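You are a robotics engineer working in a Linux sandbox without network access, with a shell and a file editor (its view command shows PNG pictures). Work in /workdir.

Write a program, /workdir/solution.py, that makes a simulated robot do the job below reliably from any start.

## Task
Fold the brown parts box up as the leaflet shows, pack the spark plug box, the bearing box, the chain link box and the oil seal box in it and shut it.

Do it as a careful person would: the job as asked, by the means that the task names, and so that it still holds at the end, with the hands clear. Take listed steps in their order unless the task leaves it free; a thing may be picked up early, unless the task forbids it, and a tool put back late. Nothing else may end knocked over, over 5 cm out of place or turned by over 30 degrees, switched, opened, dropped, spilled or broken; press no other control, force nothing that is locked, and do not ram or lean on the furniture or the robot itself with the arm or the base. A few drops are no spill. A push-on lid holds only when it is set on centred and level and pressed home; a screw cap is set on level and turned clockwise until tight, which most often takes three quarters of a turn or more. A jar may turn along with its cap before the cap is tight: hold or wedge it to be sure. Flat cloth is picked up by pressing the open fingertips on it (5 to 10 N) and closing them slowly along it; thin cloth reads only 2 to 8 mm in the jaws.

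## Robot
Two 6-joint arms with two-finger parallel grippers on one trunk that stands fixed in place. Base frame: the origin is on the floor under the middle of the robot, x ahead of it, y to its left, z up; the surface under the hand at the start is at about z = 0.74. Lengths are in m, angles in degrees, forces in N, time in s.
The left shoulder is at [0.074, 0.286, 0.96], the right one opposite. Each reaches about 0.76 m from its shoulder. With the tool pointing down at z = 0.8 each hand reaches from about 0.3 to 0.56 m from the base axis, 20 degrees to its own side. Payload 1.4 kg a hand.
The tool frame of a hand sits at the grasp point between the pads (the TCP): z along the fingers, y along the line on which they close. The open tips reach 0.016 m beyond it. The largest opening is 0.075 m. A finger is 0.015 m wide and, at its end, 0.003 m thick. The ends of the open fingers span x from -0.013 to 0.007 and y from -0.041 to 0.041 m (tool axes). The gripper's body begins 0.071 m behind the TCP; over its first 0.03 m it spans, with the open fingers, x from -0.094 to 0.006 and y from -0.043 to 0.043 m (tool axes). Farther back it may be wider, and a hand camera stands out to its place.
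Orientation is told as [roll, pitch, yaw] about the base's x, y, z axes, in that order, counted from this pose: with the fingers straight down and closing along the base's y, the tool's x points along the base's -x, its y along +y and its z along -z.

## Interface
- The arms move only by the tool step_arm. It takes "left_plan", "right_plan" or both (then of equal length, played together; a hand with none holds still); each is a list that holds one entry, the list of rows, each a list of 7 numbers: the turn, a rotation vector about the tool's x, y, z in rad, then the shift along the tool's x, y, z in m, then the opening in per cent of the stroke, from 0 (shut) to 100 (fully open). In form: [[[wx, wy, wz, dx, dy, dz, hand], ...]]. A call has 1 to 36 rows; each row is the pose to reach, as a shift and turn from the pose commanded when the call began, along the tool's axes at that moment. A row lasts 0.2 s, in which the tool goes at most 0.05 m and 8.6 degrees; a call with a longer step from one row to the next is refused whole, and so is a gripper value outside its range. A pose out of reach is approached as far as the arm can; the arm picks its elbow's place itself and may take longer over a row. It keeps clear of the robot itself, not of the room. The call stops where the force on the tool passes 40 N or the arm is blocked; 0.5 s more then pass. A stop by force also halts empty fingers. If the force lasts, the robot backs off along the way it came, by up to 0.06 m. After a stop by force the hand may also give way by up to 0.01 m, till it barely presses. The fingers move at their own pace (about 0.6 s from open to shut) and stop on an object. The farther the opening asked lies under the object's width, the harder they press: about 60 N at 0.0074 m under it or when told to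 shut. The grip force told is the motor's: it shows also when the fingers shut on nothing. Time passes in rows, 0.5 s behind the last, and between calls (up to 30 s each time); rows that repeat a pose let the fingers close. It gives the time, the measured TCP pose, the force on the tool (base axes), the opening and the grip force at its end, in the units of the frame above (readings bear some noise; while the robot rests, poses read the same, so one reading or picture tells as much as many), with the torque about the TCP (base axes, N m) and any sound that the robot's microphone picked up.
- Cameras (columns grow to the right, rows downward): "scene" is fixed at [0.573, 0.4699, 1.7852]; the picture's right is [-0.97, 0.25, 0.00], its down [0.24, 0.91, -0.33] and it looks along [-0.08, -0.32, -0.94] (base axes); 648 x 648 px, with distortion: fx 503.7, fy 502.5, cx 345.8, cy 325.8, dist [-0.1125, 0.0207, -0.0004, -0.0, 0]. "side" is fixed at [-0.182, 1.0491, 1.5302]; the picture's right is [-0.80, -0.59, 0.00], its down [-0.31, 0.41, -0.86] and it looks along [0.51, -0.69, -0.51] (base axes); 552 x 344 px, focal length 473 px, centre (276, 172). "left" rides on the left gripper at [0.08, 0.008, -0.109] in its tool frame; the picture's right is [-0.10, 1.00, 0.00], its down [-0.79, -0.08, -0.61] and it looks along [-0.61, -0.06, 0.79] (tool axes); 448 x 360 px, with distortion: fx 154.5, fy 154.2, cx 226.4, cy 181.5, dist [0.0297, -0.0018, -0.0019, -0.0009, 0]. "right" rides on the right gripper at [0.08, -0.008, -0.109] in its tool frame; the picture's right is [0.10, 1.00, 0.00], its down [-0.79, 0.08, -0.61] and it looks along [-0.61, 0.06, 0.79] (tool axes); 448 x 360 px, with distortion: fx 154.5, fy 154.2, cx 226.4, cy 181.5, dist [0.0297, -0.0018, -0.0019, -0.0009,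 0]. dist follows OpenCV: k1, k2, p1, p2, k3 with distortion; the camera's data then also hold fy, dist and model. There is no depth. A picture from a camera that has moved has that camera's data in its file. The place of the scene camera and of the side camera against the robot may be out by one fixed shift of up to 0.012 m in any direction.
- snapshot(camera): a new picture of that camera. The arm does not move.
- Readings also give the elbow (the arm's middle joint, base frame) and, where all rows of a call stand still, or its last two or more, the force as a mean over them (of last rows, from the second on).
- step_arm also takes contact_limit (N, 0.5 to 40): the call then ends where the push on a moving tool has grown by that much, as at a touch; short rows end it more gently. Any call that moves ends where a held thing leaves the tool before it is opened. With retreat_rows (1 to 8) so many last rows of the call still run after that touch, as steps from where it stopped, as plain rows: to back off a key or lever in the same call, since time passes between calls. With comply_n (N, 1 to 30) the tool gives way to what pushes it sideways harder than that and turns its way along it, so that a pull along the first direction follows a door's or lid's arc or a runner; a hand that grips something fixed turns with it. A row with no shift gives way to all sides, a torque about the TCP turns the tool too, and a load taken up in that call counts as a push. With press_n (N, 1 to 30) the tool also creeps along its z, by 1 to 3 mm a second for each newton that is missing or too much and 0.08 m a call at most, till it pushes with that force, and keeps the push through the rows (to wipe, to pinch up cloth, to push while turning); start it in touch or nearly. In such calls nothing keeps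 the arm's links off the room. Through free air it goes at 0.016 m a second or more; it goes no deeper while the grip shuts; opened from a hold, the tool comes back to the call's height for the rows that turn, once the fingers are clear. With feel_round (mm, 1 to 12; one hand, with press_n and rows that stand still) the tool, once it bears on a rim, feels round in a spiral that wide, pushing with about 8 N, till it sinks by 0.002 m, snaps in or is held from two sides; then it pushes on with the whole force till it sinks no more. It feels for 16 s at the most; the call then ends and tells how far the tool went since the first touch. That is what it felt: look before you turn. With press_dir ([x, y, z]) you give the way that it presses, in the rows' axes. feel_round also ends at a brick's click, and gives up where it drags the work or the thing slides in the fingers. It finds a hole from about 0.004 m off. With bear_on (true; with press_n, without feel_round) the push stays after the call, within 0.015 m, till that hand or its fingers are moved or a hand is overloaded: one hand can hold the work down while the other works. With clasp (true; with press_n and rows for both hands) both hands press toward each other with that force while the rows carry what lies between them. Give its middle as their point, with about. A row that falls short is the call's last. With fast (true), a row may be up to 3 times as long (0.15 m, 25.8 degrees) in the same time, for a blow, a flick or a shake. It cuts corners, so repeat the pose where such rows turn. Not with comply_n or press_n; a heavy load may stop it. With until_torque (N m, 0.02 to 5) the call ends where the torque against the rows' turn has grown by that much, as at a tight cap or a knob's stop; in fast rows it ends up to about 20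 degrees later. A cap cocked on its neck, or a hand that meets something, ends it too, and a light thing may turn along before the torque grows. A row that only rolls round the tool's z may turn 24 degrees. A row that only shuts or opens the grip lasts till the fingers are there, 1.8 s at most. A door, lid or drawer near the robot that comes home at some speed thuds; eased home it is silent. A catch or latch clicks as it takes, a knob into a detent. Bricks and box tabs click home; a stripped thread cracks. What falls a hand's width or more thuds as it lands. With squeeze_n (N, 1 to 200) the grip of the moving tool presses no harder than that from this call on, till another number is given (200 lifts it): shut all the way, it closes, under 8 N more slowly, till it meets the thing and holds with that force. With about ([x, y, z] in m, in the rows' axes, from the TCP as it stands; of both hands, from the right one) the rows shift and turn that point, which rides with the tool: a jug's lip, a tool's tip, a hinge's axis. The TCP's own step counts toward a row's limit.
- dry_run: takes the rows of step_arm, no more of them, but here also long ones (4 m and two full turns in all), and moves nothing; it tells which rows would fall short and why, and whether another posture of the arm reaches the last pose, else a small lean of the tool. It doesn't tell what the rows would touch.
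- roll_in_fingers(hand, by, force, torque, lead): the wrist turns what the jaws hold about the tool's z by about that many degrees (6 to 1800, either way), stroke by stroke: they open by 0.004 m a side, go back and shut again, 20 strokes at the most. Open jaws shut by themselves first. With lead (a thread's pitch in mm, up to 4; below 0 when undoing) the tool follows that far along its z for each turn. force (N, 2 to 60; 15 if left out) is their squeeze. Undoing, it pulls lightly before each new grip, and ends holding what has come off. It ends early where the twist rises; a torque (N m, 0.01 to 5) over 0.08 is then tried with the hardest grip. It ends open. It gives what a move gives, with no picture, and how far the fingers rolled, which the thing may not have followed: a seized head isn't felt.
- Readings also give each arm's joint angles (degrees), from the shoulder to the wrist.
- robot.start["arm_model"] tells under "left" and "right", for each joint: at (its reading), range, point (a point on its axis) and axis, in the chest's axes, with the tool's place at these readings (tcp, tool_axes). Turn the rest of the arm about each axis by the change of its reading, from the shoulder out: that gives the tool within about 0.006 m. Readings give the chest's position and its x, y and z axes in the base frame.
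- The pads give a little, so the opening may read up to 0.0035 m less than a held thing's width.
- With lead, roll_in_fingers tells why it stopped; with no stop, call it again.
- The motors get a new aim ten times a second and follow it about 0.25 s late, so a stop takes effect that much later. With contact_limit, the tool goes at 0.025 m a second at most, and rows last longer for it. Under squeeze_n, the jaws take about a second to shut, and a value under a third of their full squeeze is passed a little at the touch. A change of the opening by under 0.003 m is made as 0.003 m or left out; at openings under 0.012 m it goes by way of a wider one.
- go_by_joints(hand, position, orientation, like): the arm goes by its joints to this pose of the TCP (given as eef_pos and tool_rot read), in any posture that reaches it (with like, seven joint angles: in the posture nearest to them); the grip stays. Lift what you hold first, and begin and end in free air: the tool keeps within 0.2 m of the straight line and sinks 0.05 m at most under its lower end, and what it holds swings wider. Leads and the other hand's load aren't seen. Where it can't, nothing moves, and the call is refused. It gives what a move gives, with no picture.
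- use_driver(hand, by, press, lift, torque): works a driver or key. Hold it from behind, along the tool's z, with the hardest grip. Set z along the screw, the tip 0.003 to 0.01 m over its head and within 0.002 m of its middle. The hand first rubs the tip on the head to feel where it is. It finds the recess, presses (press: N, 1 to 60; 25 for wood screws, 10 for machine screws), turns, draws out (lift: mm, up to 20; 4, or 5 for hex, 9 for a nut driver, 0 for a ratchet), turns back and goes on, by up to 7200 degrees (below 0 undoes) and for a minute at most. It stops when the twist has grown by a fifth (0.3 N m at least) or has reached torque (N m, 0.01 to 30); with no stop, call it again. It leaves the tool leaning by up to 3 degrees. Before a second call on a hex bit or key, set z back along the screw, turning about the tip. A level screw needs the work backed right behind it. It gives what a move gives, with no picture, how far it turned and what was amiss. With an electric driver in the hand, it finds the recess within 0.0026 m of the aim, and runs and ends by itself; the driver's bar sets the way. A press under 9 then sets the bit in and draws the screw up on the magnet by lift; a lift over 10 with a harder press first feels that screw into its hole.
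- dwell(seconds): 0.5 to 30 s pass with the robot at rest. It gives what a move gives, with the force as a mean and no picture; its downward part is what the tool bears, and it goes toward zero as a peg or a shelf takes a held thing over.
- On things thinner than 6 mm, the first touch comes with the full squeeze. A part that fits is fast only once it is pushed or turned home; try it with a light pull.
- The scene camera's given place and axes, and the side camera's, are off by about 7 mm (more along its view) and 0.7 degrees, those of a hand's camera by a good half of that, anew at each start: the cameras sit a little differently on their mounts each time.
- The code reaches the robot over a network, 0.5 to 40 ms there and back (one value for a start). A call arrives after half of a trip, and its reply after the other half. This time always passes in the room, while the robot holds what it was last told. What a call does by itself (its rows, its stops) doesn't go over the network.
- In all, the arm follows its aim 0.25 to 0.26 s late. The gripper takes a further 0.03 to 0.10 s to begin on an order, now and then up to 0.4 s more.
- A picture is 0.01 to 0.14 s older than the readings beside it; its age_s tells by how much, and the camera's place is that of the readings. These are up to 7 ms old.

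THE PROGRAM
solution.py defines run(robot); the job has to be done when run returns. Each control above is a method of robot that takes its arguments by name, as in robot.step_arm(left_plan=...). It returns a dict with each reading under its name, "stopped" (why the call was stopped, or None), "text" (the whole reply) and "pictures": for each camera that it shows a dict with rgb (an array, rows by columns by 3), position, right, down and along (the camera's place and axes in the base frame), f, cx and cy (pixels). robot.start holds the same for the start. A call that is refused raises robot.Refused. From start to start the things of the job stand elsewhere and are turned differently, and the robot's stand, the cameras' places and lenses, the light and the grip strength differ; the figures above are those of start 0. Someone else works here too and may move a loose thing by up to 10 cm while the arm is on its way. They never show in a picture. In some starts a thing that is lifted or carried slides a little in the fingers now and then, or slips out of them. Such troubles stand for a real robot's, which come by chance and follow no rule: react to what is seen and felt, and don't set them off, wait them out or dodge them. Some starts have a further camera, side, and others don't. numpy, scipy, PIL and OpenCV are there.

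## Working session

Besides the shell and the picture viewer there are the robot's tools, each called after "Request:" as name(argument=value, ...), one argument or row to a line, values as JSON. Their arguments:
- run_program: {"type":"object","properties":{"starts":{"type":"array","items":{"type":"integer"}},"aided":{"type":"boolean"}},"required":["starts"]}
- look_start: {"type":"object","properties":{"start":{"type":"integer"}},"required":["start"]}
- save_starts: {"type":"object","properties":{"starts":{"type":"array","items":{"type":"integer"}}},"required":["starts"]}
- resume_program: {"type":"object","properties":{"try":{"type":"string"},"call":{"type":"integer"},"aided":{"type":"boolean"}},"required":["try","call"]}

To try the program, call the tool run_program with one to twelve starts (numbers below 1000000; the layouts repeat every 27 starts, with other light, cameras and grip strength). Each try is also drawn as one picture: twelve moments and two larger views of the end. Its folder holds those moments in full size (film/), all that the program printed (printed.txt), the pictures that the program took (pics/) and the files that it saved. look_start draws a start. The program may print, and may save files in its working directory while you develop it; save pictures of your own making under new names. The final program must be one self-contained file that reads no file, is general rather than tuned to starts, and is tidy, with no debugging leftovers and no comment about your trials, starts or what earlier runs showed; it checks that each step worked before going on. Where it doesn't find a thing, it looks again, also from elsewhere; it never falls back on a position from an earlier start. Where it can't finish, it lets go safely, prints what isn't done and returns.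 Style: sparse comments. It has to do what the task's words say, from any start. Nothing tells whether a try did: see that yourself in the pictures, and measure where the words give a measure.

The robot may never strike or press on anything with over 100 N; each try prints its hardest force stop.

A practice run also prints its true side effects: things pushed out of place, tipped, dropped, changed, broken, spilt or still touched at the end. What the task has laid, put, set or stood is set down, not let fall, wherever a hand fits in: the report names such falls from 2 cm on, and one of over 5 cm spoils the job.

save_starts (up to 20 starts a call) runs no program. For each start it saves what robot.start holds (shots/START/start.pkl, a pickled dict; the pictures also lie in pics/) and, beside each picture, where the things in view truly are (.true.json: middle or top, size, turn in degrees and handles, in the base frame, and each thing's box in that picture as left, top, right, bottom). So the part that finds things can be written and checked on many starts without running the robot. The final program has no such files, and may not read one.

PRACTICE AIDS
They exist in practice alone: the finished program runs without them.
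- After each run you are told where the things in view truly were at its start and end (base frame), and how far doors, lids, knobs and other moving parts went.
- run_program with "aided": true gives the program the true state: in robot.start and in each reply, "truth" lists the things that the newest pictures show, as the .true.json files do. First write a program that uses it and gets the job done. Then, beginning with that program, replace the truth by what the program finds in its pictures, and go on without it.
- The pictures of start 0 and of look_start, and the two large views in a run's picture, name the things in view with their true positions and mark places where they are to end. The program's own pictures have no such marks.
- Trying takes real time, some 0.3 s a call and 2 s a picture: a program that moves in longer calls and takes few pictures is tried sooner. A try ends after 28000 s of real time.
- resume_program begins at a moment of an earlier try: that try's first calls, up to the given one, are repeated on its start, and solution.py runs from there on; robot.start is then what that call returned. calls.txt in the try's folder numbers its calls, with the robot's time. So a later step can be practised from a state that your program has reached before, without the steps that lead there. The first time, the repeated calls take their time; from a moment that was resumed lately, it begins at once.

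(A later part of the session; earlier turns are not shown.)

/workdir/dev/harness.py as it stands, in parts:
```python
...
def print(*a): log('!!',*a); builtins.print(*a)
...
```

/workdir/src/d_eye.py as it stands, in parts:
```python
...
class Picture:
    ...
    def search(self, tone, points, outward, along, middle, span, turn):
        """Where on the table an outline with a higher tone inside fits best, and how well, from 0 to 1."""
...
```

```bash
cd /workdir && cat src/f_bench.py; cat dev/build.py; cat dev/harness.py; ls runs | tail -20
```

```text
from e_table import *  # build: drop

BOTH = (LEFT, RIGHT)
AHEAD = rot(Z, -90)
SWING = {"side": (0, 120), "front ear": (-50, 130), "back ear": (-50, 130), "front": (0, 96),
         "inner": (-4, 95), "back": (0, 96), "lid": (-10, 96), "wing": (-6, 130), "flap": (-6, 110)}
VIEWS = [(30, 20, 120, 10, 10, 0), (0, 20, 110, 30, 10, 80), (20, 40, 100, 40, 25, 0), (40, 70, 80, 5, 30, 0),
         (10, 110, 80, 25, 20, 30), (0, -10, 80, 8, 0, 70), (30, 0, 80, 30, 10, -25)]


def hand(side, out=0, back=0, turn=0):
    """Fingers down, the hand leaning out to its own side and back toward the robot, its camera turned outward."""
    return facing((-side * np.tan(np.radians(out)), np.tan(np.radians(back)), -1), rot(Z, side * turn) @ -Y)


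def outside(*distances):
    d = np.stack(np.broadcast_arrays(*distances), -1)
    return norm(d.clip(0)) + d.max(-1).clip(None, 0)


def block_gap(T, size, points):
    x, y, z = np.moveaxis(apply(inv(T), points), -1, 0)
    return outside(np.abs(x) - size[0] / 2, np.abs(y) - size[1] / 2, np.where(z > size[2], z - size[2], -99))


def apart(A, B):
    """How far the box's walls lie apart in two of its poses."""
    return norm(A[:2, 3] - B[:2, 3]) + 2 * abs(wrap(yaw_of(A) - yaw_of(B)))


def merits(pictures, B, angles):
    return vec(*[(agreement([picture], B, angles) - 0.35).sum() for picture in pictures])


def scan(pictures, B, angles, name, tied=0):
    """The angles with one hinge as the pictures bear it out best; the back wall may be tied to turn against it."""
    def turned(a):
        return {**angles, "back": np.clip(angles["back"] - tied * (a - angles[name]), -3, 96), name: a}

    def best(trials):
        return max(trials, key=lambda a: merits(pictures, B, turned(a)).sum() - min(1.5, abs(a - angles[name]) / 12))

    coarse = best([angles[name], *range(*SWING[name if name in SWING else name[0]], 5)])
    return turned(best(coarse + np.arange(-3, 4, 1.5)))


def fit_box(pictures, B, angles, unsure, loose):
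    """The box's pose and angles from a rough pose; the unsure hinges are searched all through their swing."""
    for picture in pictures:
        picture.correct(np.zeros(6))
    B, _ = align(pictures[:1], B, angles, (2, 5), reaches=(5, 3, 2))
    for picture in pictures[1:]:
        align([picture], B, angles, reaches=(6, 3))
        near, change = merits([picture], B, angles), picture.change
        picture.correct(np.zeros(6))
        align([picture], B, angles, reaches=(20, 12, 6, 3))
        if merits([picture], B, angles) < near:
            picture.correct(change)
    B, angles = align(pictures, B, angles, (1, 2), dict.fromkeys(loose, 2), (4, 2))
    for name in unsure * min(2, len(unsure)):
        angles = scan(pictures, B, angles, name)
        if name == "lid":
            angles = scan(pictures, B, angles, name, tied=0.72)
    B, angles = align(pictures, B, angles, (1, 2), dict.fromkeys(unsure, 1.5), (3, 2))
    return merits(pictures, B, angles).clip(0).sum(), B, angles


class Bench(Rig):
    """What is known of the table: the box's pose B and its hinges' angles, and the things round it."""

    def __init__(self, robot):
        super().__init__(robot)
        self.angles = {name: 0.0 for name in HINGES if name != "top"}
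        self.fixed, self.laid, self.packed = set(), set(), set()
        data = robot.start["pictures"]["scene"]
        self.scene, self.casts = camera_pose(data), {}
        picture = self.picture(data=data)
        self.find_blank(picture)
        self.survey(picture)

    def find_blank(self, picture):
        self.B, _ = find_card(picture, flat_pose(450, 150, 0), self.angles, (200, 280), 180)

    def way(self, point, R, tip=TIP, opening=None, push=(0, 0, 0), speed=150):
        """A way given in the box frame."""
        turn = self.B[:3, :3]
        return Way(apply(self.B, point), turn @ R, tip, opening, turn @ vec(*push), speed)

    def go(self, side, *ways, **options):
        self.move({side: ways}, **options)

    def here(self, side, tip=TIP):
        return apply(inv(self.B), self.arms[side].tip(tip))

    def park(self, *sides, farther=0):
        for s in sides:
            way = Way((240 - farther / 3, -s * (350 + farther), 950), AHEAD @ hand(s, 0, 0, 20))
            if norm(self.arms[s].tip() - way.point) > 25:
                self.travel(s, way)

    def picture(self, side=None, data=None):
        """A picture from one hand's camera or else the scene camera, with the robot masked."""
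        own = self.arms.get(side)
        camera = own.name if own else "scene"
        data = data or self.call("snapshot", camera=camera)["pictures"][camera]
        picture = Picture(data, own.now @ own.mount, (1.5, 3), own.tip()) if own else Picture(data, self.scene, (0.02, 0.5))
        picture.cast = self.casts.get(side, 0)
        for arm in self.arms.values():
            if arm is not own:
                picture.hide_spheres(arm.bulk(arm.q, arm.width))
        if own:
            for part in (finger_points(own.width, (-1,)), finger_points(own.width, (1,)), corners((-94, -60, -105), (6, 60, -68))):
                picture.hide_hull(apply(own.now, part))
        return picture

    def now(self, *names):
        return {name: self.angles[name] for name in names}

    def look(self, *sides, expect=None):
        return self.locate([self.picture(side) for side in (None, *sides)], expect or {})

    def locate(self, pictures, *guesses):
        """Finds the box anew; a guess holds likely angles of the hinges that have moved."""
        fits = []
        for guess in guesses:
            angles, unsure = {**self.angles, **guess}, list(guess)
            loose = [name for name, angle in angles.items() if angle and name not in self.fixed]
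            fits.append(fit_box(pictures, self.B, angles, unsure, loose))
            found, _ = find_card(pictures[0], self.B, fits[-1][2], 120, 40)
            if apart(found, fits[-1][1]) > 7:
                fits.append(fit_box(pictures, found, angles, unsure, loose))
        merit, B, angles = max(fits, key=lambda fit: fit[0])
        if merit < 15:
            raise Failed("the box isn't seen")
        self.B, self.angles = B, angles
        return pictures

    def survey(self, picture):
        """Finds the things round the box in a scene picture."""
        self.edge, self.rag = find_table_edge(picture), find_rag(picture)
        self.leaflet, _ = find_leaflet(picture)
        seen = picture.robot.copy()
        for name, T in fold(self.angles).items():
            picture.hide_hull(apply(self.B @ T, [(x, y, 0) for x, y in PANELS[name][3]]))
        self.board, _ = find_board(picture)
        picture.robot = seen
        found = {name: find_item(picture, name, self.floor) for name in ITEMS if name not in self.packed}
        self.items = {name: item for name, item in found.items() if item}

    def floor(self, x, y):
        point = vec(x, y, TABLE)
        if block_gap(self.board, (*BOARD, BOARD_THICK), point) < 0:
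            return TABLE + BOARD_THICK
        return TABLE + THICK * (beyond(PANELS["bottom"][3], apply(inv(self.B), point)) < 0)

    def clearance(self, points):
        x, y, z = np.moveaxis(apply(inv(self.leaflet), points), -1, 0)
        gaps = [outside(z * sin(LEAFLET_LEAN) - x * cos(LEAFLET_LEAN), np.abs(y) - LEAFLET[1] / 2, z - LEAFLET[0]),
                norm(points - self.rag[:3]) - self.rag[3], block_gap(self.board, (*BOARD, BOARD_THICK), points)]
        return np.min(gaps + [block_gap(T, size, points) for T, size in self.items.values() if T[2, 3] != TABLE + THICK], 0)

    def card_gap(self, spheres):
        return min(slab_gap(spheres, self.B @ T, PANELS[name][3], 0, THICK) for name, T in fold(self.angles).items())

    def room(self, spheres):
        return min(super().room(spheres), (self.clearance(spheres[:, :3]) - spheres[:, 3]).min(), self.card_gap(spheres))

    def sight(self, side):
        """The hand camera's picture of the blank with its true pose fitted, if the blank shows well in it."""
        picture = self.picture(side)
        picture.shift_by(self.B @ inv(find_card(picture, self.B, self.angles, 60, 12)[0]))
        picture.slack = (8, 40)
        align([picture], self.B, self.angles, reaches=(14, 9, 5, 3, 2))
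        clear = agreement([picture], self.B, self.angles)
        return picture if len(clear) > 80 and clear.mean() > 0.42 else None

    def fit_arms(self, sights, seen):
        """Fits the joints' offsets and the blank's place to sights (side, joint angles, camera pose in the box frame)."""
        def misses(u):
            self.B, rows = flat_pose(*u[:3]), [(u[:3] - (*seen[:2, 3], yaw_of(seen))) / (20, 20, 2)]
            for s, own in zip(BOTH, u[3:].reshape(2, 9)):
                self.arms[s].offset, self.arms[s].shift = own[:6], own[6:]
                rows.append(own / np.repeat((3, 12), (6, 3)))
            for s, q, camera in sights:
                arm = self.arms[s]
                E = inv(pose(None, arm.shift) @ arm.fk(q + arm.offset) @ arm.mount) @ self.B @ camera
                E = arm.mount @ E @ inv(arm.mount)
                rows += [1.2 * rotvec(E[:3, :3]), 0.7 * (apply(E, TIP) - TIP)]
            return np.concatenate(rows)

        u = np.r_[self.B[:2, 3], yaw_of(seen) + wrap(yaw_of(self.B) - yaw_of(seen)),
                  *[np.r_[self.arms[s].offset, self.arms[s].shift] for s in BOTH]]
        misses(least_squares(misses, u, loss="soft_l1", f_scale=1.5, max_nfev=12).x)

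    def fit_scene(self, picture, B):
        """Fits the scene camera's pose to the flat blank, which truly lies at B."""
        picture.believed, picture.slack = camera_pose(picture.data), (0.7, 15)
        picture.shift_by(B @ inv(self.B))
        align([picture], B, self.angles, reaches=(8, 5, 3, 2, 2))
        self.scene, self.B = picture.T, B
        self.casts[None] = picture.cast = colour_cast(picture, B)
        self.survey(picture)

    def calibrate(self, views):
        """Measures how the hands and the scene camera truly lie, by looking at the flat blank."""
        self.park(*BOTH)
        self.look()
        seen, sights = self.B, []
        before = [(arm, arm.offset, arm.shift) for arm in self.arms.values()]
        for s in BOTH:
            arm, shots = self.arms[s], []
            for x, y, z, *posture in views:
                middle = np.minimum(self.B[:3, 3], (470, 170 - s * 60, TABLE))
                way = Way(middle + AHEAD @ (s * x, y, z), AHEAD @ hand(s, *posture), opening=STROKE)
                q, miss, _ = arm.solve(way.point, way.R)
                if miss > 3 or self.room(arm.bulk(q, STROKE)) < 20:
                    continue
                self.travel(s, way)
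                picture = self.sight(s)
                if picture:
                    shots.append((picture.data, arm.width))
                    self.casts[s] = colour_cast(picture, self.B)
                    sights.append((s, arm.q, inv(self.B) @ picture.T))
                    if len(shots) in (1, 3, 6):
                        arm.mount = fit_mount(arm.told_mount, shots)
                    self.fit_arms(sights, seen)
            self.park(s)
        fitted, self.B = self.B, seen
        picture, = self.look()
        if apart(self.B, seen) > 4 or min(sum(sight[0] == s for sight in sights) for s in BOTH) < len(views) / 2:
            for arm, offset, shift in before:
                arm.offset, arm.shift = offset, shift
            raise Failed("the blank wasn't seen well, or has moved")
        self.fit_scene(picture, fitted)
import glob,re,sys
def build(keep=False):
    out=[]
    for f in sorted(glob.glob('/workdir/src/*.py')):
        L=[l for l in open(f) if '# build: drop' not in l or (keep and not l.startswith('from '))]
        out.append(''.join(L).strip('\n'))
    return '\n\n\n'.join(out)+'\n'
if __name__=='__main__':
    mode=sys.argv[1] if len(sys.argv)>1 else 'final'
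    s=build(mode!='final')
    if mode!='final': s+=f'\n\nARGS={sys.argv[2:]!r}\n'+open('/workdir/dev/harness.py').read()
    open('/workdir/solution.py','w').write(s); compile(s,'solution.py','exec'); print(mode,len(s.splitlines()),'lines')
import sys,pickle,builtins,os,glob,time,traceback
np.set_printoptions(precision=1,suppress=True,linewidth=200)
NAMES={'inner wall':'inner','wall top':'top','front wall':'front','back wall':'back','lid':'lid','lid flap':'flap'}
for _s,_n in ((LEFT,'left'),(RIGHT,'right')):
    NAMES.update({_n+' side':('side',_s),_n+' front ear':('front ear',_s),_n+' back ear':('back ear',_s),_n+' lid wing':('wing',_s)})
def short(k): return k if isinstance(k,str) else 'LR'[k[1]>0]+''.join(w[0] for w in k[0].split())
def log(*a):
    with open('log.txt','a') as f: builtins.print(*a,file=f)
def print(*a): log('!!',*a); builtins.print(*a)
class Stop(Exception): pass
class Dev(Job):
    def __init__(s,robot):
        s.n=0; s.clock=0; s.true={}; s.fresh=set(); s.TB=None; s.pics=[]; s.titems={}; s.step=''; s.peak=0
        s.eat(robot.start.get('truth')); super().__init__(robot)
    def eat(s,truth):
        for t in truth or []:
            if 'now' in t: k=NAMES[t['name'][16:]]; s.true[k]=t['now']; s.fresh.add(k)
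            if t['name']=='brown parts box': s.TB=flat_pose(*1000*vec(*t['centre'][:2]),t['yaw'],1000*t['centre'][2]-1.5)
            if t['name'] in ITEMS: s.titems[t['name']]=flat_pose(*1000*vec(*t['centre'][:2]),t['yaw'],1000*t['foot_top_z'][0])
    def call(s,c,**k):
        s.n+=1; r=super().call(c,**k); s.clock=r.get('clock',s.clock)
        if c=='snapshot': s.eat(r.get('truth'))
        if c=='step_arm':
            with open('joints.pkl','ab') as f: pickle.dump((s.n,s.step,sys._getframe(2).f_code.co_name,{j:(a.q,a.goal,a.aim,a.drag,a.push,a.force,a.reading,a.torque,r["text"]) for j,a in s.arms.items() if a.name+'_plan' in k}),f)
            x=[l for l in r['text'].split('\n') if not l.startswith(('left_','right_','clock','chest','left joints','right joints','stops so far'))]
            if x: log('   #',s.n,x,[a.force.round() for a in s.arms.values()])
            F=max(norm(a.force) for a in s.arms.values())
            if 'trace' in ARGS: log('     ',s.n,*[f'{a.name[0]} goal{apply(inv(s.B)@a.jacobian(a.goal)[0],TIP)} tip{s.here(k)} F{(a.force@s.B[:3,:3]).round()} w{a.width:.1f} dq{a.q-a.goal} aim{a.aim-a.goal}' for k,a in s.arms.items() if a.name+'_plan' in s.last])
        return r
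    def picture(s,side=None,data=None):
        p=super().picture(side,data)
        s.pics.append(dict(n=s.n,side=side,data={**p.data,'rgb':cv2.imencode('.png',p.data['rgb'])[1]},T=p.T,slack=p.slack,pivot=p.pivot,mask=cv2.imencode('.png',(p.robot/8).clip(0,255).astype('u1'))[1],
                           step=s.step,true=dict(s.true),TB=s.TB,titems=dict(s.titems),B=getattr(s,'B',None),angles=dict(s.angles)))
        p.rec=s.pics[-1]; return p
    def state(s):
        o=f'box({s.B[0,3]:.0f},{s.B[1,3]:.0f},{yaw_of(s.B):.0f})'
        if s.TB is not None: D=inv(s.TB)@s.B; o+=f' err({D[0,3]:.0f},{D[1,3]:.0f},{yaw_of(D):.1f})'
        for k,a in s.angles.items():
            t=s.true.get(k) if k in s.fresh else None
            if k=='inner' and t is not None: t=(t+s.true.get('top',t))/2
            if (k not in s.fixed and (abs(a)>2.5 or abs(t or 0)>2.5)) or (k in s.fixed and t is not None and abs(t-a)>3): o+=f' {short(k)}={a:.0f}'+(f'/{t:.0f}' if t is not None else '')
        s.fresh=set(); return o
    def locate(s,pictures,*expect):
        who=[f.function for f in __import__('inspect').stack()[1:4] if f.function not in('look','locate')][0]
        try: return super().locate(pictures,*expect)
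        finally:
            for p in pictures: p.rec.update(fitB=s.B,fitA=dict(s.angles),fitT=p.T,expect=expect[0])
            log(f' {s.n} {who}',s.state(),'m',*merits(pictures,s.B,s.angles).round().astype(int),*[p.change[3:].round().astype(int) for p in pictures[1:]])
    def note(s,tag,cams=('left','right')):
        if 'notes' not in ARGS or s.TB is None: return
        for c in (*cams,*(('scene',) if 'shut' in s.step else ())): s.picture(dict(left=LEFT,right=RIGHT,scene=None)[c])
        log(f' {s.n} <{tag}>',*[f'{short(k)}={s.true[k]:.0f}' for k in s.fresh if abs(s.true[k])>2 and (abs(s.true[k]-90)>3 or k in('back','lid','flap'))],'B',*(apply(inv(s.B),s.TB[:3,3])[:2].round()),round(yaw_of(inv(s.B)@s.TB),1),*[f'{a.name[0]}{s.here(k).round()}F{(a.force@s.B[:3,:3]).round()}' for k,a in s.arms.items() if a.tip()[2]<900]); s.fresh=set()
    def calibrate(s,v):
        try: super().calibrate(v)
        finally: log('  calib',*[f'{a.offset} {a.shift.round()}' for a in s.arms.values()],s.state(),'items',len(s.items))
    def sight(s,side):
        p=super().sight(side)
        if not p: log('   no sight',s.n,side)
        return p
    def better_place(s,*a):
        t=time.process_time(); r=super().better_place(*a)
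        if r is not None: log('   place',r,f'{time.process_time()-t:.1f}s')
        return r
    def route(s,side,way):
        r=super().route(side,way)
        if s.least>6: log('   route short',s.n,side,round(s.least))
        return r
    def plan(s,side,ways):
        a=s.arms[side]; q=a.goal; E=[]
        for w in ways: q,m,e=a.solve(w.point,w.R,w.tip,q); E.append(round(e))
        if max(E)>8: log('   lean off',s.n,a.name,max(E))
        return super().plan(side,ways)
    def go(s,side,*ways,**o):
        fn=[a[6:] for a in ARGS if a.startswith('split=')]
        if fn and sys._getframe(1).f_code.co_name in fn and len(ways)>3:
            for w in ways: super().go(side,w,**o); s.note('leg',('right' if side>0 else 'left',))
        else: super().go(side,*ways,**o)
    def play(s,plans,**o):
        s.last=[s.arms[k].name+'_plan' for k in plans]
        n=max(map(len,plans.values())); Q=lambda k,i: plans[k][min(i,len(plans[k])-1)][0] if k in plans else s.arms[k].q
        I=range(0,n,2); g=[gap(s.arms[-1].bulk(Q(-1,i)),s.arms[1].bulk(Q(1,i))) for i in I]
        if min(g)<20: log(f'   gap {min(g):.0f} call {s.n+1}')
        for k in plans:
            S=np.vstack([np.delete(s.arms[k].bulk(r[0]),2*len(FINGER)+len(HAND),0)[2*len(FINGER):] for r in plans[k][::3]]); c=(s.clearance(S[:,:3])-S[:,3]).min()
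            if c<3: log(f'   near things {c:.0f} call {s.n+1}')
        super().play(plans,**o)
    def note_packed(s):
        for n,i in s.items.items():
            if i and n in s.titems and s.TB is not None:
                D=inv(s.B)@i[0]; E=inv(s.TB)@s.titems[n]
                if norm(D[:2,3])<130: log('   item',n,D[:3,3].round(),round(wrap(yaw_of(D),180)),'true',E[:3,3].round(),round(wrap(yaw_of(E),180)))
            if not i: log('   item unseen',n)
        super().note_packed()
    def recover(s,h):
        if 'once' in ARGS: s.note('failed',('left','right','scene')); raise Stop
        super().recover(h)
    def spoil(s,what,arg=None):
        for a in ARGS:
            if a.startswith('spoil='+what) and a[6+len(what):] in str(arg) and a not in s.__dict__.setdefault('spoilt',[]): s.spoilt.append(a); raise Failed('spoilt on purpose')
    def begin(s,name):
        s.step=name; log(f'{s.n} t={s.clock:.0f} cpu={time.process_time()-T0:.0f} {name.upper()}')
        pickle.dump({k:(v if k!='arms' else {j:a.__dict__ for j,a in v.items()}) for k,v in s.__dict__.items() if k not in('robot','pics','source')},open(f'ck_{s.n}.pkl','wb'))
        s.cnt=getattr(s,'cnt',0)+1
        if any(a.startswith('stop=') and a[5:] in name or a==f'steps={s.cnt-1}' for a in ARGS): raise Stop
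T0=time.process_time()
def run(robot):
    global T0; T0=time.process_time()
    ck=[a[3:] for a in ARGS if a.startswith('ck=')]
    if ck:
        job=Dev.__new__(Dev); d=pickle.load(open(f'/workdir/runs/{ck[0]}.pkl','rb')); d['angles'].pop('top',0); job.__dict__.update(d); job.robot=robot; job.cnt=0; job.__dict__.setdefault('casts',{}); job.__dict__.setdefault('laid',set()); job.pics=[]; job.arms={}
        for j,a in d['arms'].items(): job.arms[j]=Arm.__new__(Arm); job.arms[j].__dict__.update(a)
    else: job=Dev(robot)
    try:
        undone=job.work(); job.clear_hands(); log('END',job.n,f't={job.clock:.0f}','undone',undone[:1])
    except Stop: pass
    except Exception: log(traceback.format_exc()); raise
    finally: pickle.dump(job.pics,open('pics.pkl','wb'))
078_start5
078_start7
078_start9
079_start1
079_start10
079_start21
079_start24
079_start26
079_start3
080_start1
081_start1
082_start1
083_start11
083_start12
083_start13
083_start14
083_start15
083_start16
083_start4
083_start8
```

```bash
cd /workdir && for d in runs/083*; do echo == $d; grep '!!\|#\|near\|lean\|gap\|short\|END' $d/log.txt | grep -v 'click' | cut -c1-220; done; df -h . | tail -1; du -sh runs
```

```text
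== runs/083_start11
END 509 t=782 undone []
== runs/083_start12
END 479 t=765 undone []
== runs/083_start13
!! pack the bearing box: the bearing box isn't in the fingers
END 553 t=836 undone []
== runs/083_start14
END 457 t=736 undone []
== runs/083_start15
   # 296 ['stopped in row 6 (left hand): the force on the tool passed its limit at 40 N (the readings are from after the stop); the commanded pose is now the measured one'] [array([4., 1., 0.]), array([-2., -3.,  7.])]
!! raise the back wall: the arm stopped: stopped in row 6 (left hand): the force on the tool passed its limit at 40 N (the readings are from after the stop); the commanded pose is now the measured one
END 493 t=799 undone []
== runs/083_start16
   lean off 322 right 11
   lean off 323 right 10
   lean off 324 right 13
END 450 t=714 undone []
== runs/083_start4
   # 358 ['the left forearm leant on something, up to 6 N'] [array([-11.,  -2.,   4.]), array([-1., -0.,  1.])]
   near things -13 call 361
   # 361 ['the left forearm leant on something, up to 10 N'] [array([8., 2., 0.]), array([-0.,  1.,  1.])]
   near things -5 call 381
   near things -14 call 384
END 427 t=724 undone []
== runs/083_start8
   # 322 ['stopped in row 6 (left hand): the force on the tool passed its limit at 40 N (the readings are from after the stop); the commanded pose is now the measured one'] [array([12.,  0., -3.]), array([-1., -2.,  8.])
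!! raise the back wall: the arm stopped: stopped in row 6 (left hand): the force on the tool passed its limit at 40 N (the readings are from after the stop); the commanded pose is now the measured one
END 528 t=827 undone []
/dev/vda        252G  4.7G   77G   6% /
3.1G	runs
```

```bash
cd /workdir && python dev/build.py && grep -n 'log(\|note(\|spoil\|truth' solution.py
```

```text
final 1829 lines
786:    paper, R = cv2.morphologyEx(np.log(picture.rgb[..., 1] + 10) / 0.2, cv2.MORPH_CLOSE, np.ones((5, 5))), rot(Y, LEAFLET_LEAN - 90)
803:    logs = np.log(picture.rgb + 10)
```

Request:
run_program(
  starts=[54,60],
)

```text
start 54: the program ran to its end; ended at 761 s after 468 calls; force stops 0; side effects: none; picture: runs/084_start54/film.png
truly, at the start (base frame, m): brown parts box middle [0.434, 0.036, 0.741], turned -108.0 degrees; spark plug box middle [0.468, -0.347, 0.76], turned 53.0 degrees; brown parts box inside top [0.436, 0.035, 0.743], turned -108.0 degrees; bearing box middle [0.519, -0.279, 0.758], turned 53.0 degrees; chain link box middle [0.375, -0.277, 0.758], turned 53.0 degrees; oil seal box middle [0.426, -0.209, 0.757], turned 53.0 degrees; brown parts box inner wall middle [0.287, 0.083, 0.741], turned to -0.0 degrees (shut 90.0, open 0.0); brown parts box wall top middle [0.314, 0.074, 0.741], turned to -0.0 degrees (shut 90.0, open 0.0); brown parts box front wall middle [0.341, 0.065, 0.741], turned to -0.0 degrees (shut 90.0, open 0.0); brown parts box right front ear middle [0.304, -0.051, 0.741], turned to -0.0 degrees (shut 90.0, open 0.0); brown parts box right side middle [0.397, -0.08, 0.741], turned to 0.0 degrees (shut 90.0, open 0.0); brown parts box left front ear middle [0.378, 0.182, 0.741], turned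 to -0.0 degrees (shut 90.0, open 0.0); brown parts box left side middle [0.471, 0.152, 0.741], turned to 0.0 degrees (shut 90.0, open 0.0); brown parts box back wall middle [0.527, 0.006, 0.741], turned to -0.0 degrees (shut 90.0, open 0.0); brown parts box right back ear middle [0.489, -0.11, 0.741], turned to 0.0 degrees (shut 90.0, open 0.0); brown parts box left back ear middle [0.563, 0.123, 0.741], turned to 0.0 degrees (shut 90.0, open 0.0)
truly, at the end (base frame, m): brown parts box middle [0.38, -0.007, 0.741], turned -85.0 degrees; spark plug box middle [0.347, 0.02, 0.754], turned -176.0 degrees; brown parts box inside top [0.382, -0.007, 0.743], turned -85.0 degrees; bearing box middle [0.398, 0.045, 0.752], turned -175.0 degrees; oil seal box middle [0.366, -0.062, 0.751], turned -176.0 degrees; order board middle [0.449, -0.276, 0.744], turned 53.0 degrees; brown parts box right front ear middle [0.317, -0.079, 0.766], turned to 89.6 degrees (shut 90.0, open 0.0); brown parts box right side middle [0.388, -0.103, 0.767], turned to 91.5 degrees (shut 90.0, open 0.0); brown parts box right lid wing middle [0.392, -0.097, 0.77], turned to 94.3 degrees (shut 90.0, open 0.0); brown parts box left side middle [0.372, 0.089, 0.767], turned to 90.0 degrees (shut 90.0, open 0.0); brown parts box left lid wing middle [0.377, 0.083, 0.77], turned to 93.9 degrees (shut 90.0, open 0.0); brown parts box left front ear middle [0.306, 0.054, 0.767], turned to 89.6 degrees (shut 90.0, open 0.0); brown parts box wall top middle [0.312, -0.013, 0.793], turned to 88.3 degrees (shut 90.0, open 0.0); brown parts box front wall middle [0.308, -0.013, 0.767], turned to 89.4 degrees (shut 90.0, open 0.0); brown parts box inner wall middle [0.316, -0.013, 0.768], turned to 90.9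 degrees (shut 90.0, open 0.0); brown parts box lid flap middle [0.32, -0.012, 0.766], turned to 85.0 degrees (shut 90.0, open 0.0)
truly, parts that move: brown parts box inner wall turns from 90 (shut) to 0 (open) degrees: -0 at the start, -0 to 108.6 on the way, 90.9 at the end; brown parts box wall top turns from 90 (shut) to 0 (open) degrees: -0 at the start, -0 to 98.2 on the way, 88.3 at the end; brown parts box front wall turns from 90 (shut) to 0 (open) degrees: -0 at the start, -0 to 90.6 on the way, 89.4 at the end; brown parts box right front ear turns from 90 (shut) to 0 (open) degrees: -0 at the start, -76.9 to 156.4 on the way, 89.6 at the end; brown parts box right side turns from 90 (shut) to 0 (open) degrees: 0 at the start, 0 to 160.6 on the way, 91.5 at the end; brown parts box left front ear turns from 90 (shut) to 0 (open) degrees: -0 at the start, -77.9 to 157 on the way, 89.6 at the end; brown parts box left side turns from 90 (shut) to 0 (open) degrees: 0 at the start, 0 to 160.9 on the way, 90 at the end; brown parts box back wall turns from 90 (shut) to 0 (open) degrees: -0 at the start, -1.1 to 90.5 on the way, 87.7 at the end
raise the back wall: the back wall stays flat

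start 60: the program ran to its end; ended at 867 s after 519 calls; force stops 0; side effects: pk board was pushed out of place; picture: runs/084_start60/film.png
truly, at the start (base frame, m): brown parts box middle [0.481, 0.172, 0.741], turned -90.0 degrees; spark plug box middle [0.259, -0.231, 0.76], turned -13.0 degrees; brown parts box inside top [0.482, 0.172, 0.743], turned -90.0 degrees; bearing box middle [0.342, -0.249, 0.758], turned -13.0 degrees; chain link box middle [0.285, -0.118, 0.758], turned -13.0 degrees; oil seal box middle [0.368, -0.136, 0.757], turned -13.0 degrees; order board middle [0.316, -0.184, 0.744], turned -13.0 degrees; brown parts box right front ear middle [0.383, 0.051, 0.741], turned to -0.0 degrees (shut 90.0, open 0.0); brown parts box inner wall middle [0.326, 0.173, 0.741], turned to -0.0 degrees (shut 90.0, open 0.0); brown parts box wall top middle [0.355, 0.173, 0.741], turned to -0.0 degrees (shut 90.0, open 0.0); brown parts box front wall middle [0.383, 0.173, 0.741], turned to -0.0 degrees (shut 90.0, open 0.0); brown parts box right side middle [0.48, 0.05, 0.741], turned to 0.0 degrees (shut 90.0, open 0.0); brown parts box left front ear middle [0.384, 0.295, 0.741], turned to -0.0 degrees (shut 90.0, open 0.0); brown parts box right back ear middle [0.577, 0.05, 0.741], turned to 0.0 degrees (shut 90.0, open 0.0); brown parts box left side middle [0.481, 0.294, 0.741], turned to 0.0 degrees (shut 90.0, open 0.0); brown parts box back wall middle [0.578, 0.172, 0.741], turned to -0.0 degrees (shut 90.0, open 0.0)
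truly, at the end (base frame, m): brown parts box middle [0.328, -0.013, 0.741], turned -49.0 degrees; spark plug box middle [0.27, -0.006, 0.754], turned 41.0 degrees; brown parts box inside top [0.33, -0.012, 0.743], turned -49.0 degrees; bearing box middle [0.3, 0.036, 0.752], turned 132.0 degrees; chain link box middle [0.355, 0.014, 0.752], turned 42.0 degrees; oil seal box middle [0.336, -0.06, 0.751], turned 42.0 degrees; order board middle [0.312, -0.263, 0.744], turned -10.0 degrees; brown parts box left lid wing middle [0.321, 0.101, 0.845], turned to 91.8 degrees (shut 90.0, open 0.0); brown parts box right front ear middle [0.32, -0.109, 0.767], turned to 89.6 degrees (shut 90.0, open 0.0); brown parts box left back ear middle [0.336, 0.083, 0.767], turned to 89.3 degrees (shut 90.0, open 0.0); brown parts box lid flap middle [0.372, 0.024, 0.926], turned to 31.7 degrees (shut 90.0, open 0.0); brown parts box left side middle [0.265, 0.06, 0.767], turned to 90.0 degrees (shut 90.0, open 0.0); brown parts box lid middle [0.395, 0.044, 0.846], turned to 52.1 degrees (shut 90.0, open 0.0); brown parts box wall top middle [0.276, -0.058, 0.793], turned to 83.6 degrees (shut 90.0, open 0.0); brown parts box front wall middle [0.274, -0.06, 0.767], turned to 89.5 degrees (shut 90.0, open 0.0); brown parts box inner wall middle [0.279, -0.055, 0.768], turned to 95.5 degrees (shut 90.0, open 0.0)
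truly, parts that move: brown parts box right front ear turns from 90 (shut) to 0 (open) degrees: -0 at the start, -76.8 to 156.2 on the way, 89.6 at the end; brown parts box inner wall turns from 90 (shut) to 0 (open) degrees: -0 at the start, -0 to 108.9 on the way, 95.5 at the end; brown parts box wall top turns from 90 (shut) to 0 (open) degrees: -0 at the start, -0 to 97.7 on the way, 83.6 at the end; brown parts box front wall turns from 90 (shut) to 0 (open) degrees: -0 at the start, -0 to 90.6 on the way, 89.5 at the end; brown parts box right side turns from 90 (shut) to 0 (open) degrees: 0 at the start, 0 to 160.6 on the way, 89.1 at the end; brown parts box left front ear turns from 90 (shut) to 0 (open) degrees: -0 at the start, -77.3 to 154.7 on the way, 89.6 at the end; brown parts box right back ear turns from 90 (shut) to 0 (open) degrees: 0 at the start, -76.7 to 154 on the way, 89.7 at the end; brown parts box left side turns from 90 (shut) to 0 (open) degrees: 0 at the start, 0 to 160.7 on the way, 90 at the end
shut the lid: the lid has sprung up
shut the lid: the wings haven't gone in
shut the lid: the box isn't seen
shut the lid: the lid has sprung up
Not done: shut the lid
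```

View /workdir/runs/084_start60/film.png

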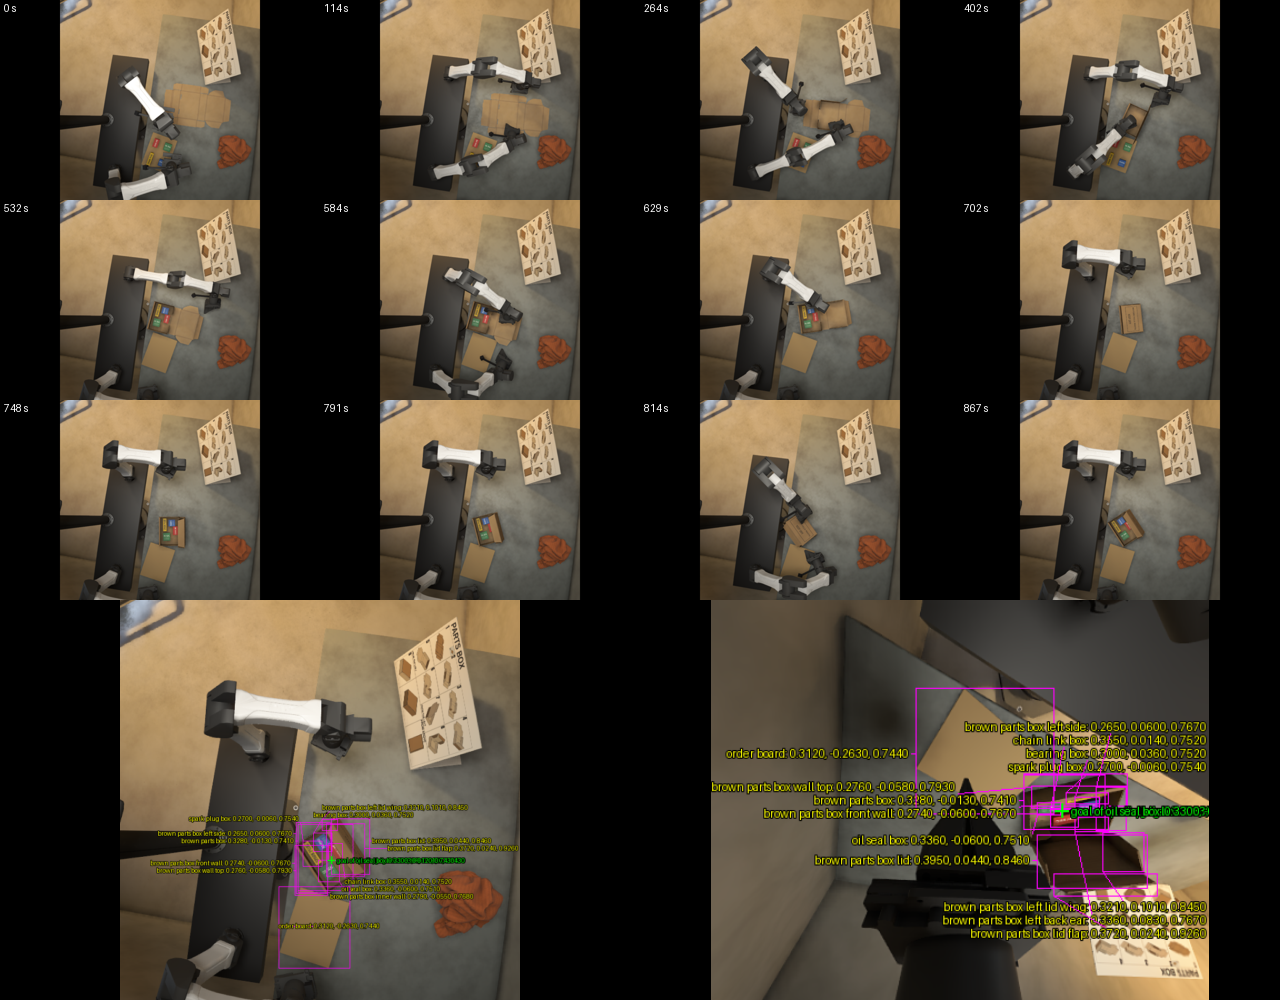

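```bash
cd /workdir && ls runs/084_start60 runs/084_start60/pics | head -30; ls runs/084_start60/pics | wc -l; sed -n 400,440p runs/084_start60/calls.txt | cut -c1-150
```

```text
runs/084_start60:
calls.txt
film
film.png
pics
printed.txt
solution.py

runs/084_start60/pics:
000_left.json
000_left.png
000_right.json
000_right.png
000_scene.json
000_scene.png
000_side.json
000_side.png
004_scene.json
004_scene.png
005_scene.json
005_scene.png
007_left.json
007_left.png
010_left.json
010_left.png
012_left.json
012_left.png
016_right.json
016_right.png
019_right.json
388
400 636.1 s snapshot
401 638.5 s step_arm
402 645.5 s step_arm
403 646.7 s step_arm
404 647.6 s step_arm
405 647.6 s snapshot
406 647.7 s snapshot
407 647.7 s snapshot
408 651.5 s step_arm
409 653.4 s step_arm
410 653.4 s snapshot
411 653.5 s snapshot
412 653.5 s snapshot
413 661.2 s step_arm
414 662.9 s step_arm
415 663.9 s step_arm
416 664.6 s step_arm
417 666.1 s step_arm
418 667.7 s step_arm
419 668.4 s step_arm
420 669.1 s step_arm
421 669.9 s step_arm
422 670.9 s step_arm
423 673.4 s step_arm
424 676.2 s step_arm
425 681.6 s step_arm
426 681.6 s snapshot
427 690.6 s step_arm
428 691.3 s step_arm
429 692.0 s go_by_joints
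430 692.8 s go_by_joints
431 692.8 s snapshot
432 701.5 s snapshot
433 701.6 s snapshot
434 705.2 s step_arm
435 708.6 s step_arm
436 708.6 s snapshot
437 708.7 s snapshot
438 711.1 s step_arm
439 712.5 s step_arm
440 714.6 s step_arm
```

```bash
cd /workdir && cat dev/show.py; ls runs/084_start60/pics/*scene.png | sed 's/.*\///; s/_scene.png//' | tr '\n' ' '; grep -n ' 40[0-9]\.[0-9] s\| 53[0-9]\.[0-9] s' runs/084_start60/calls.txt | head -20
```

```text
import sys,pickle,glob
sys.path[:0]=['/workdir/src','/workdir/dev']
from d_eye import *
np.set_printoptions(precision=1,suppress=True,linewidth=200)
def load(run): return pickle.load(open(sorted(glob.glob(f'/workdir/runs/{run}*/pics.pkl'),key=len)[0],'rb'))
def rgb(r): return cv2.imdecode(r['data']['rgb'],1)
def sheet(ims,cols,out='/tmp/m.png'):
    h=max(i.shape[0] for i in ims); w=max(i.shape[1] for i in ims)
    ims=[np.pad(i,((0,h-i.shape[0]),(0,w-i.shape[1]),(0,0))) for i in ims]; ims+=[ims[0]*0]*(-len(ims)%cols)
    cv2.imwrite(out,np.vstack([np.hstack(ims[i:i+cols]) for i in range(0,len(ims),cols)]))
def tile(r):
    i=rgb(r)[...,::-1].copy()
    if r['side'] is None:
        p=Picture({**r['data'],'rgb':i},r['T'],None); B=r['TB'] if r['TB'] is not None else r['B']
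        i=cv2.resize(cv2.getRectSubPix(i,(224,180),tuple(map(float,p.project(apply(B,(0,40,20)))))),None,fx=2,fy=2,interpolation=cv2.INTER_CUBIC)
    i=(255*(i/max(np.percentile(i,99),60)).clip(0,1)**.75).astype('u1')
    cv2.putText(i,f"{r['n']} {r['side']}",(5,18),0,.6,(0,255,255),2); return i
if __name__=='__main__':
    run,a,b,cams=sys.argv[1],int(sys.argv[2]),int(sys.argv[3]),sys.argv[4]
    R=[r for r in load(run) if a<=r['n']<=b and {None:'s',-1:'l',1:'r'}[r['side']] in cams]
    sheet([tile(r) for r in R],int(sys.argv[5]) if len(sys.argv)>5 else 4); print(len(R))
000 004 005 024 028 037 043 074 078 082 088 095 099 103 109 116 120 124 136 140 144 156 160 169 173 179 183 201 206 212 216 220 231 235 239 250 254 262 266 270 273 277 286 300 314 326 334 340 344 354 358 362 366 377 381 385 389 400 404 408 411 417 419 423 429 434 450 455 456 460 466 471 482 483 487 493 504 505 509 515 520 536 541 248:248 402.1 s step_arm
249:249 402.2 s snapshot
250:250 402.3 s snapshot
251:251 406.1 s step_arm
252:252 407.8 s step_arm
253:253 407.8 s snapshot
254:254 407.9 s snapshot
332:332 530.5 s step_arm
333:333 531.5 s step_arm
334:334 531.5 s snapshot
335:335 531.6 s snapshot
336:336 536.4 s step_arm
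```

```bash
cd /workdir && cat > dev/sp.py <<'E'
import sys,glob,cv2,numpy as np,re
# sp.py RUNDIR cam from to [cols] [x0 y0 x1 y1] [scale]
d,cam,a,b=sys.argv[1:5]; cols=int(sys.argv[5]) if len(sys.argv)>5 else 5
crop=list(map(int,sys.argv[6:10])) if len(sys.argv)>9 else None; sc=float(sys.argv[10]) if len(sys.argv)>10 else 1
ims=[]
for f in sorted(glob.glob(f'/workdir/runs/{d}/pics/*.png')):
    n,c=re.search(r'(\d+)_(\w+)\.png',f).groups()
    if int(a)<=int(n)<=int(b) and c in cam.split(','):
        i=cv2.imread(f)
        if crop and c=='scene': i=cv2.resize(i[crop[1]:crop[3],crop[0]:crop[2]],None,fx=sc,fy=sc,interpolation=cv2.INTER_CUBIC)
        i=(255*(i/max(np.percentile(i,99),60)).clip(0,1)**.75).astype('u1')
        cv2.putText(i,f'{n}{c[0]}',(5,18),0,.6,(0,255,255),2); ims.append(i)
h=max(i.shape[0] for i in ims); w=max(i.shape[1] for i in ims)
ims=[np.pad(i,((0,h-i.shape[0]),(0,w-i.shape[1]),(0,0))) for i in ims]; print(len(ims)); ims+=[ims[0]*0]*(-len(ims)%cols)
cv2.imwrite('/tmp/m.png',np.vstack([np.hstack(ims[i:i+cols]) for i in range(0,len(ims),cols)]))
E
python dev/sp.py 084_start60 scene 215 302 4 240 230 560 600 1
```

```text
14
```

View /tmp/m.png

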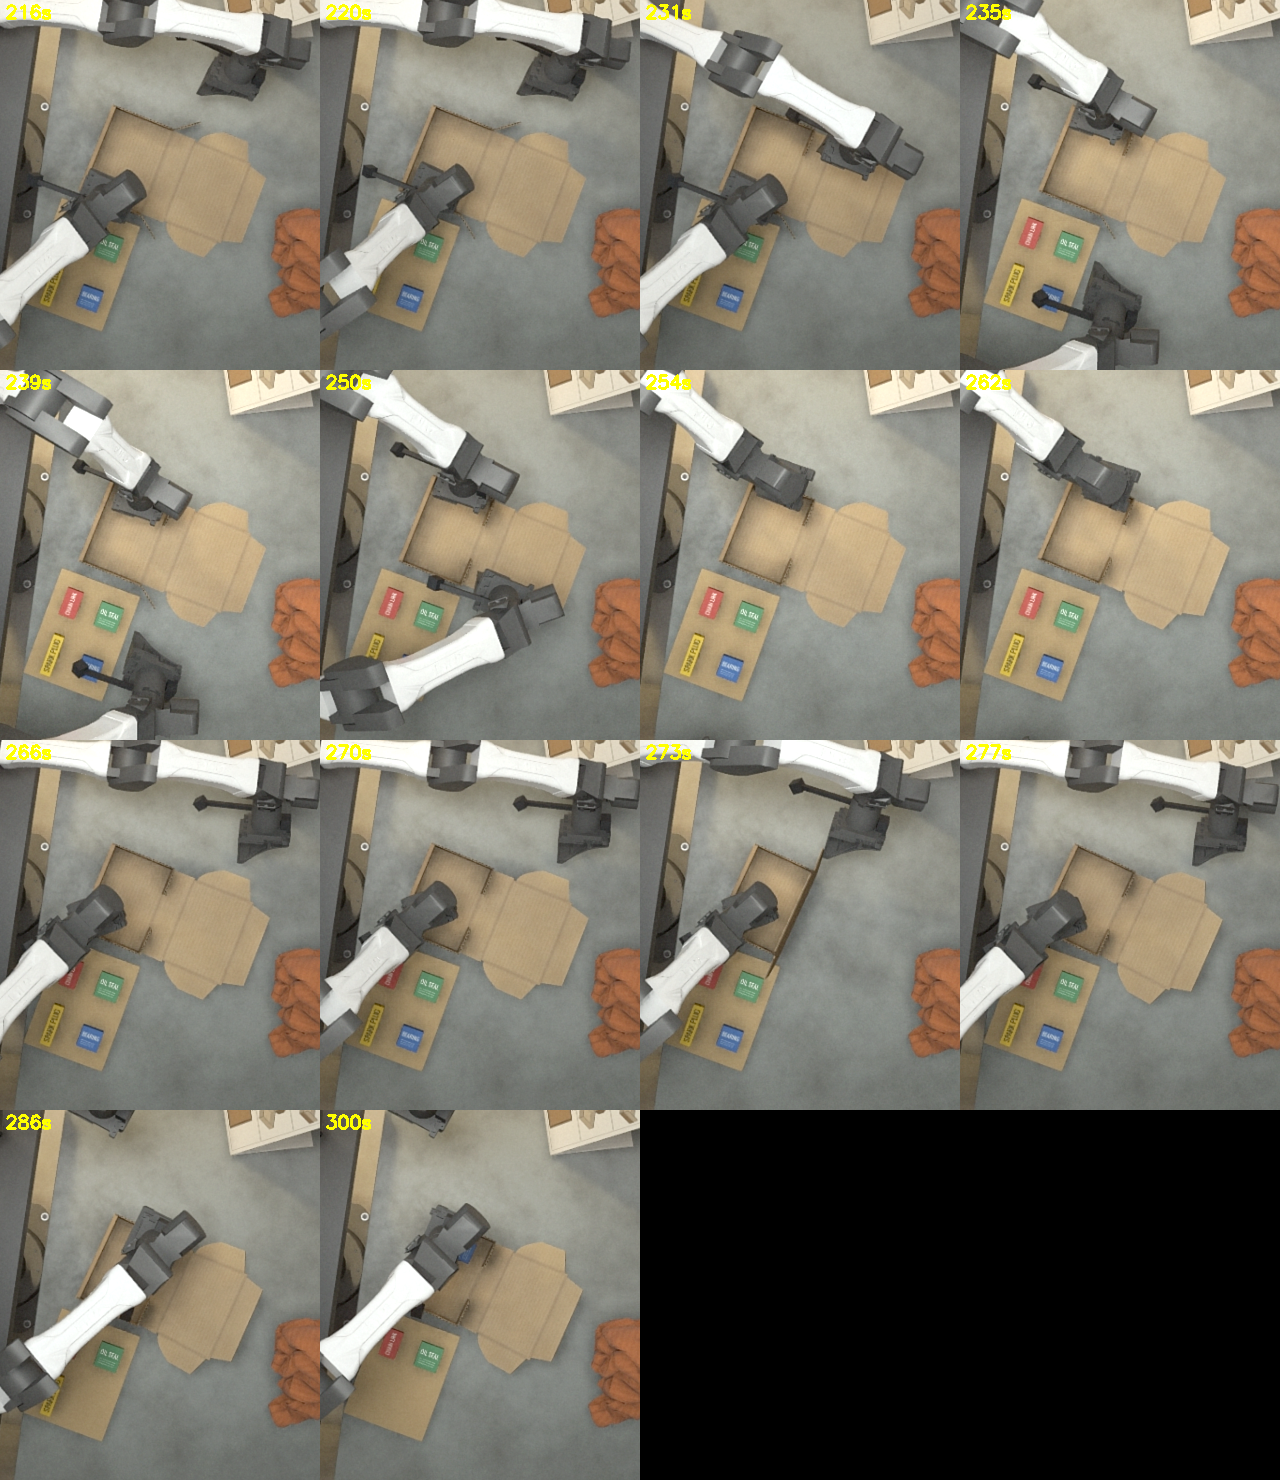

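```bash
cd /workdir && python dev/sp.py 084_start60 scene 320 460 5 250 280 506 600 1
```

```text
25
```

View /tmp/m.png

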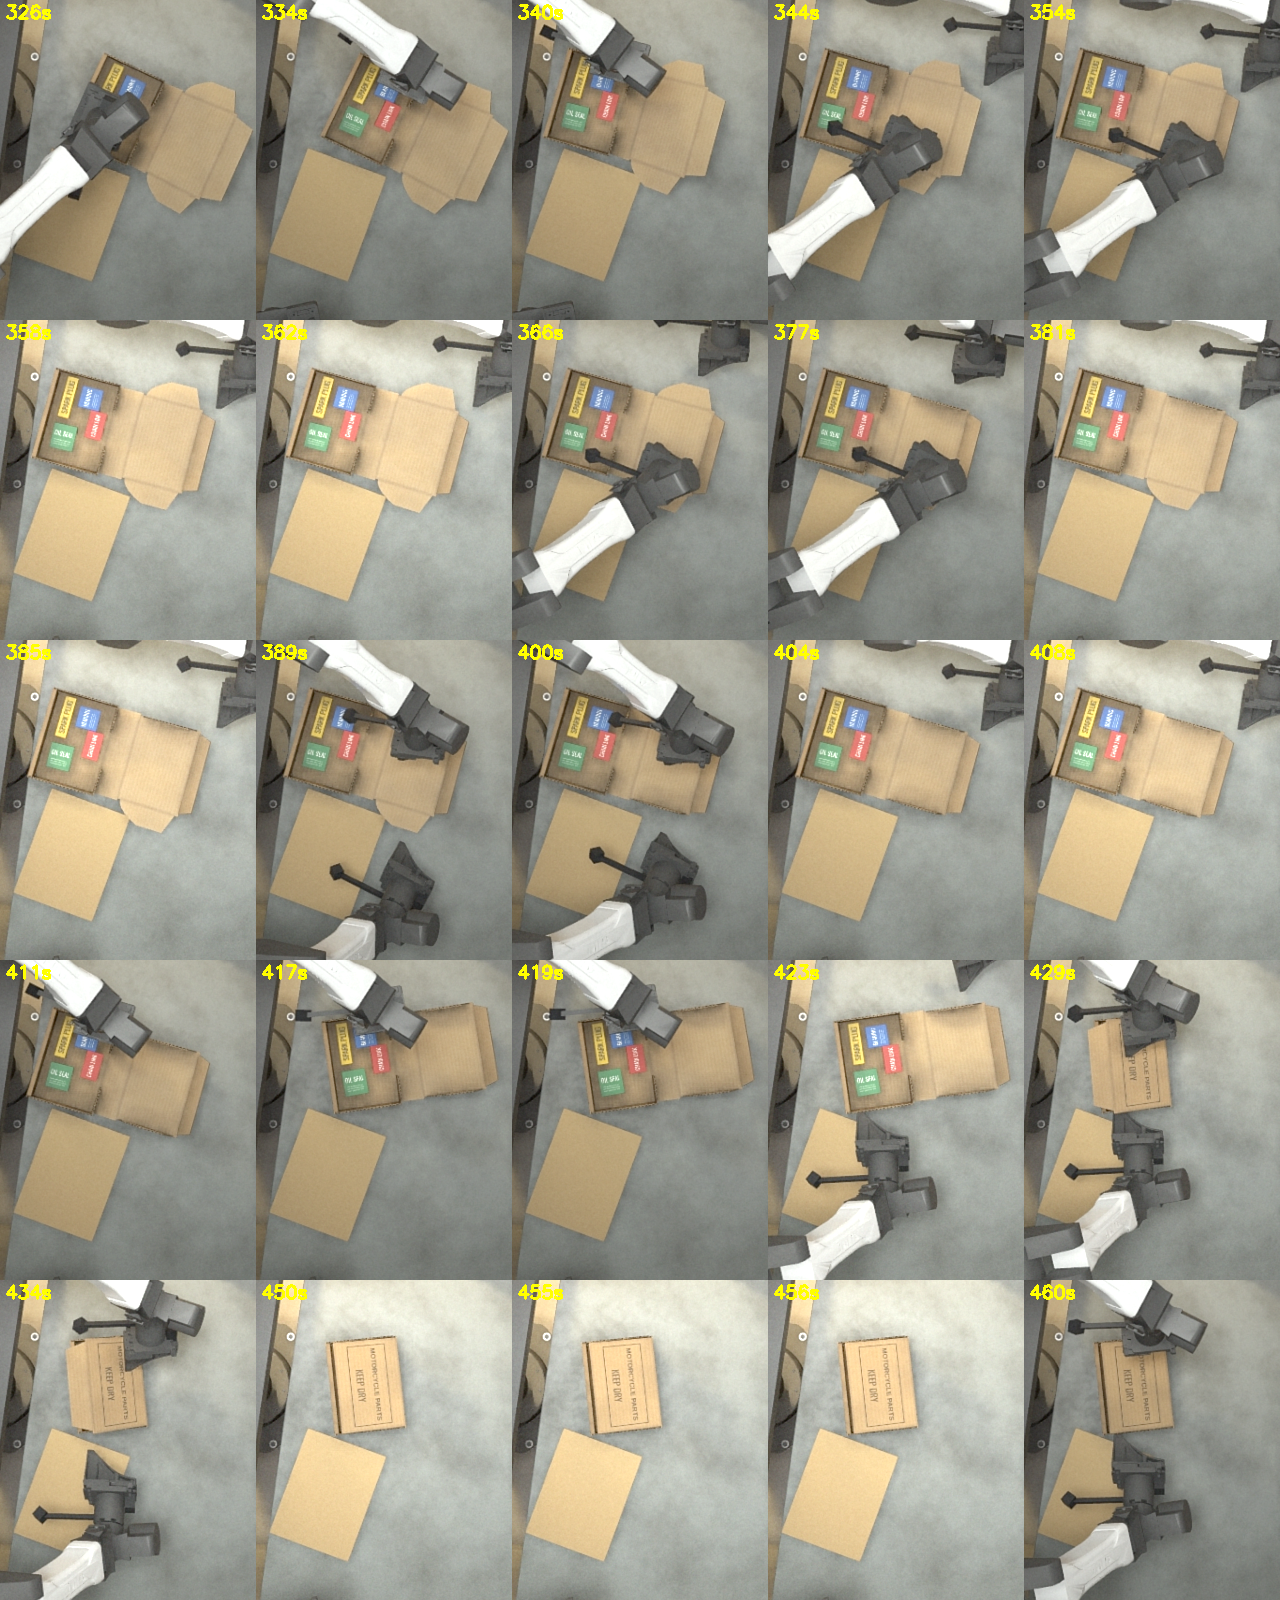

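```bash
cd /workdir && python dev/sp.py 084_start60 scene 4 215 6 250 230 560 600 0.7
```

```text
29
```

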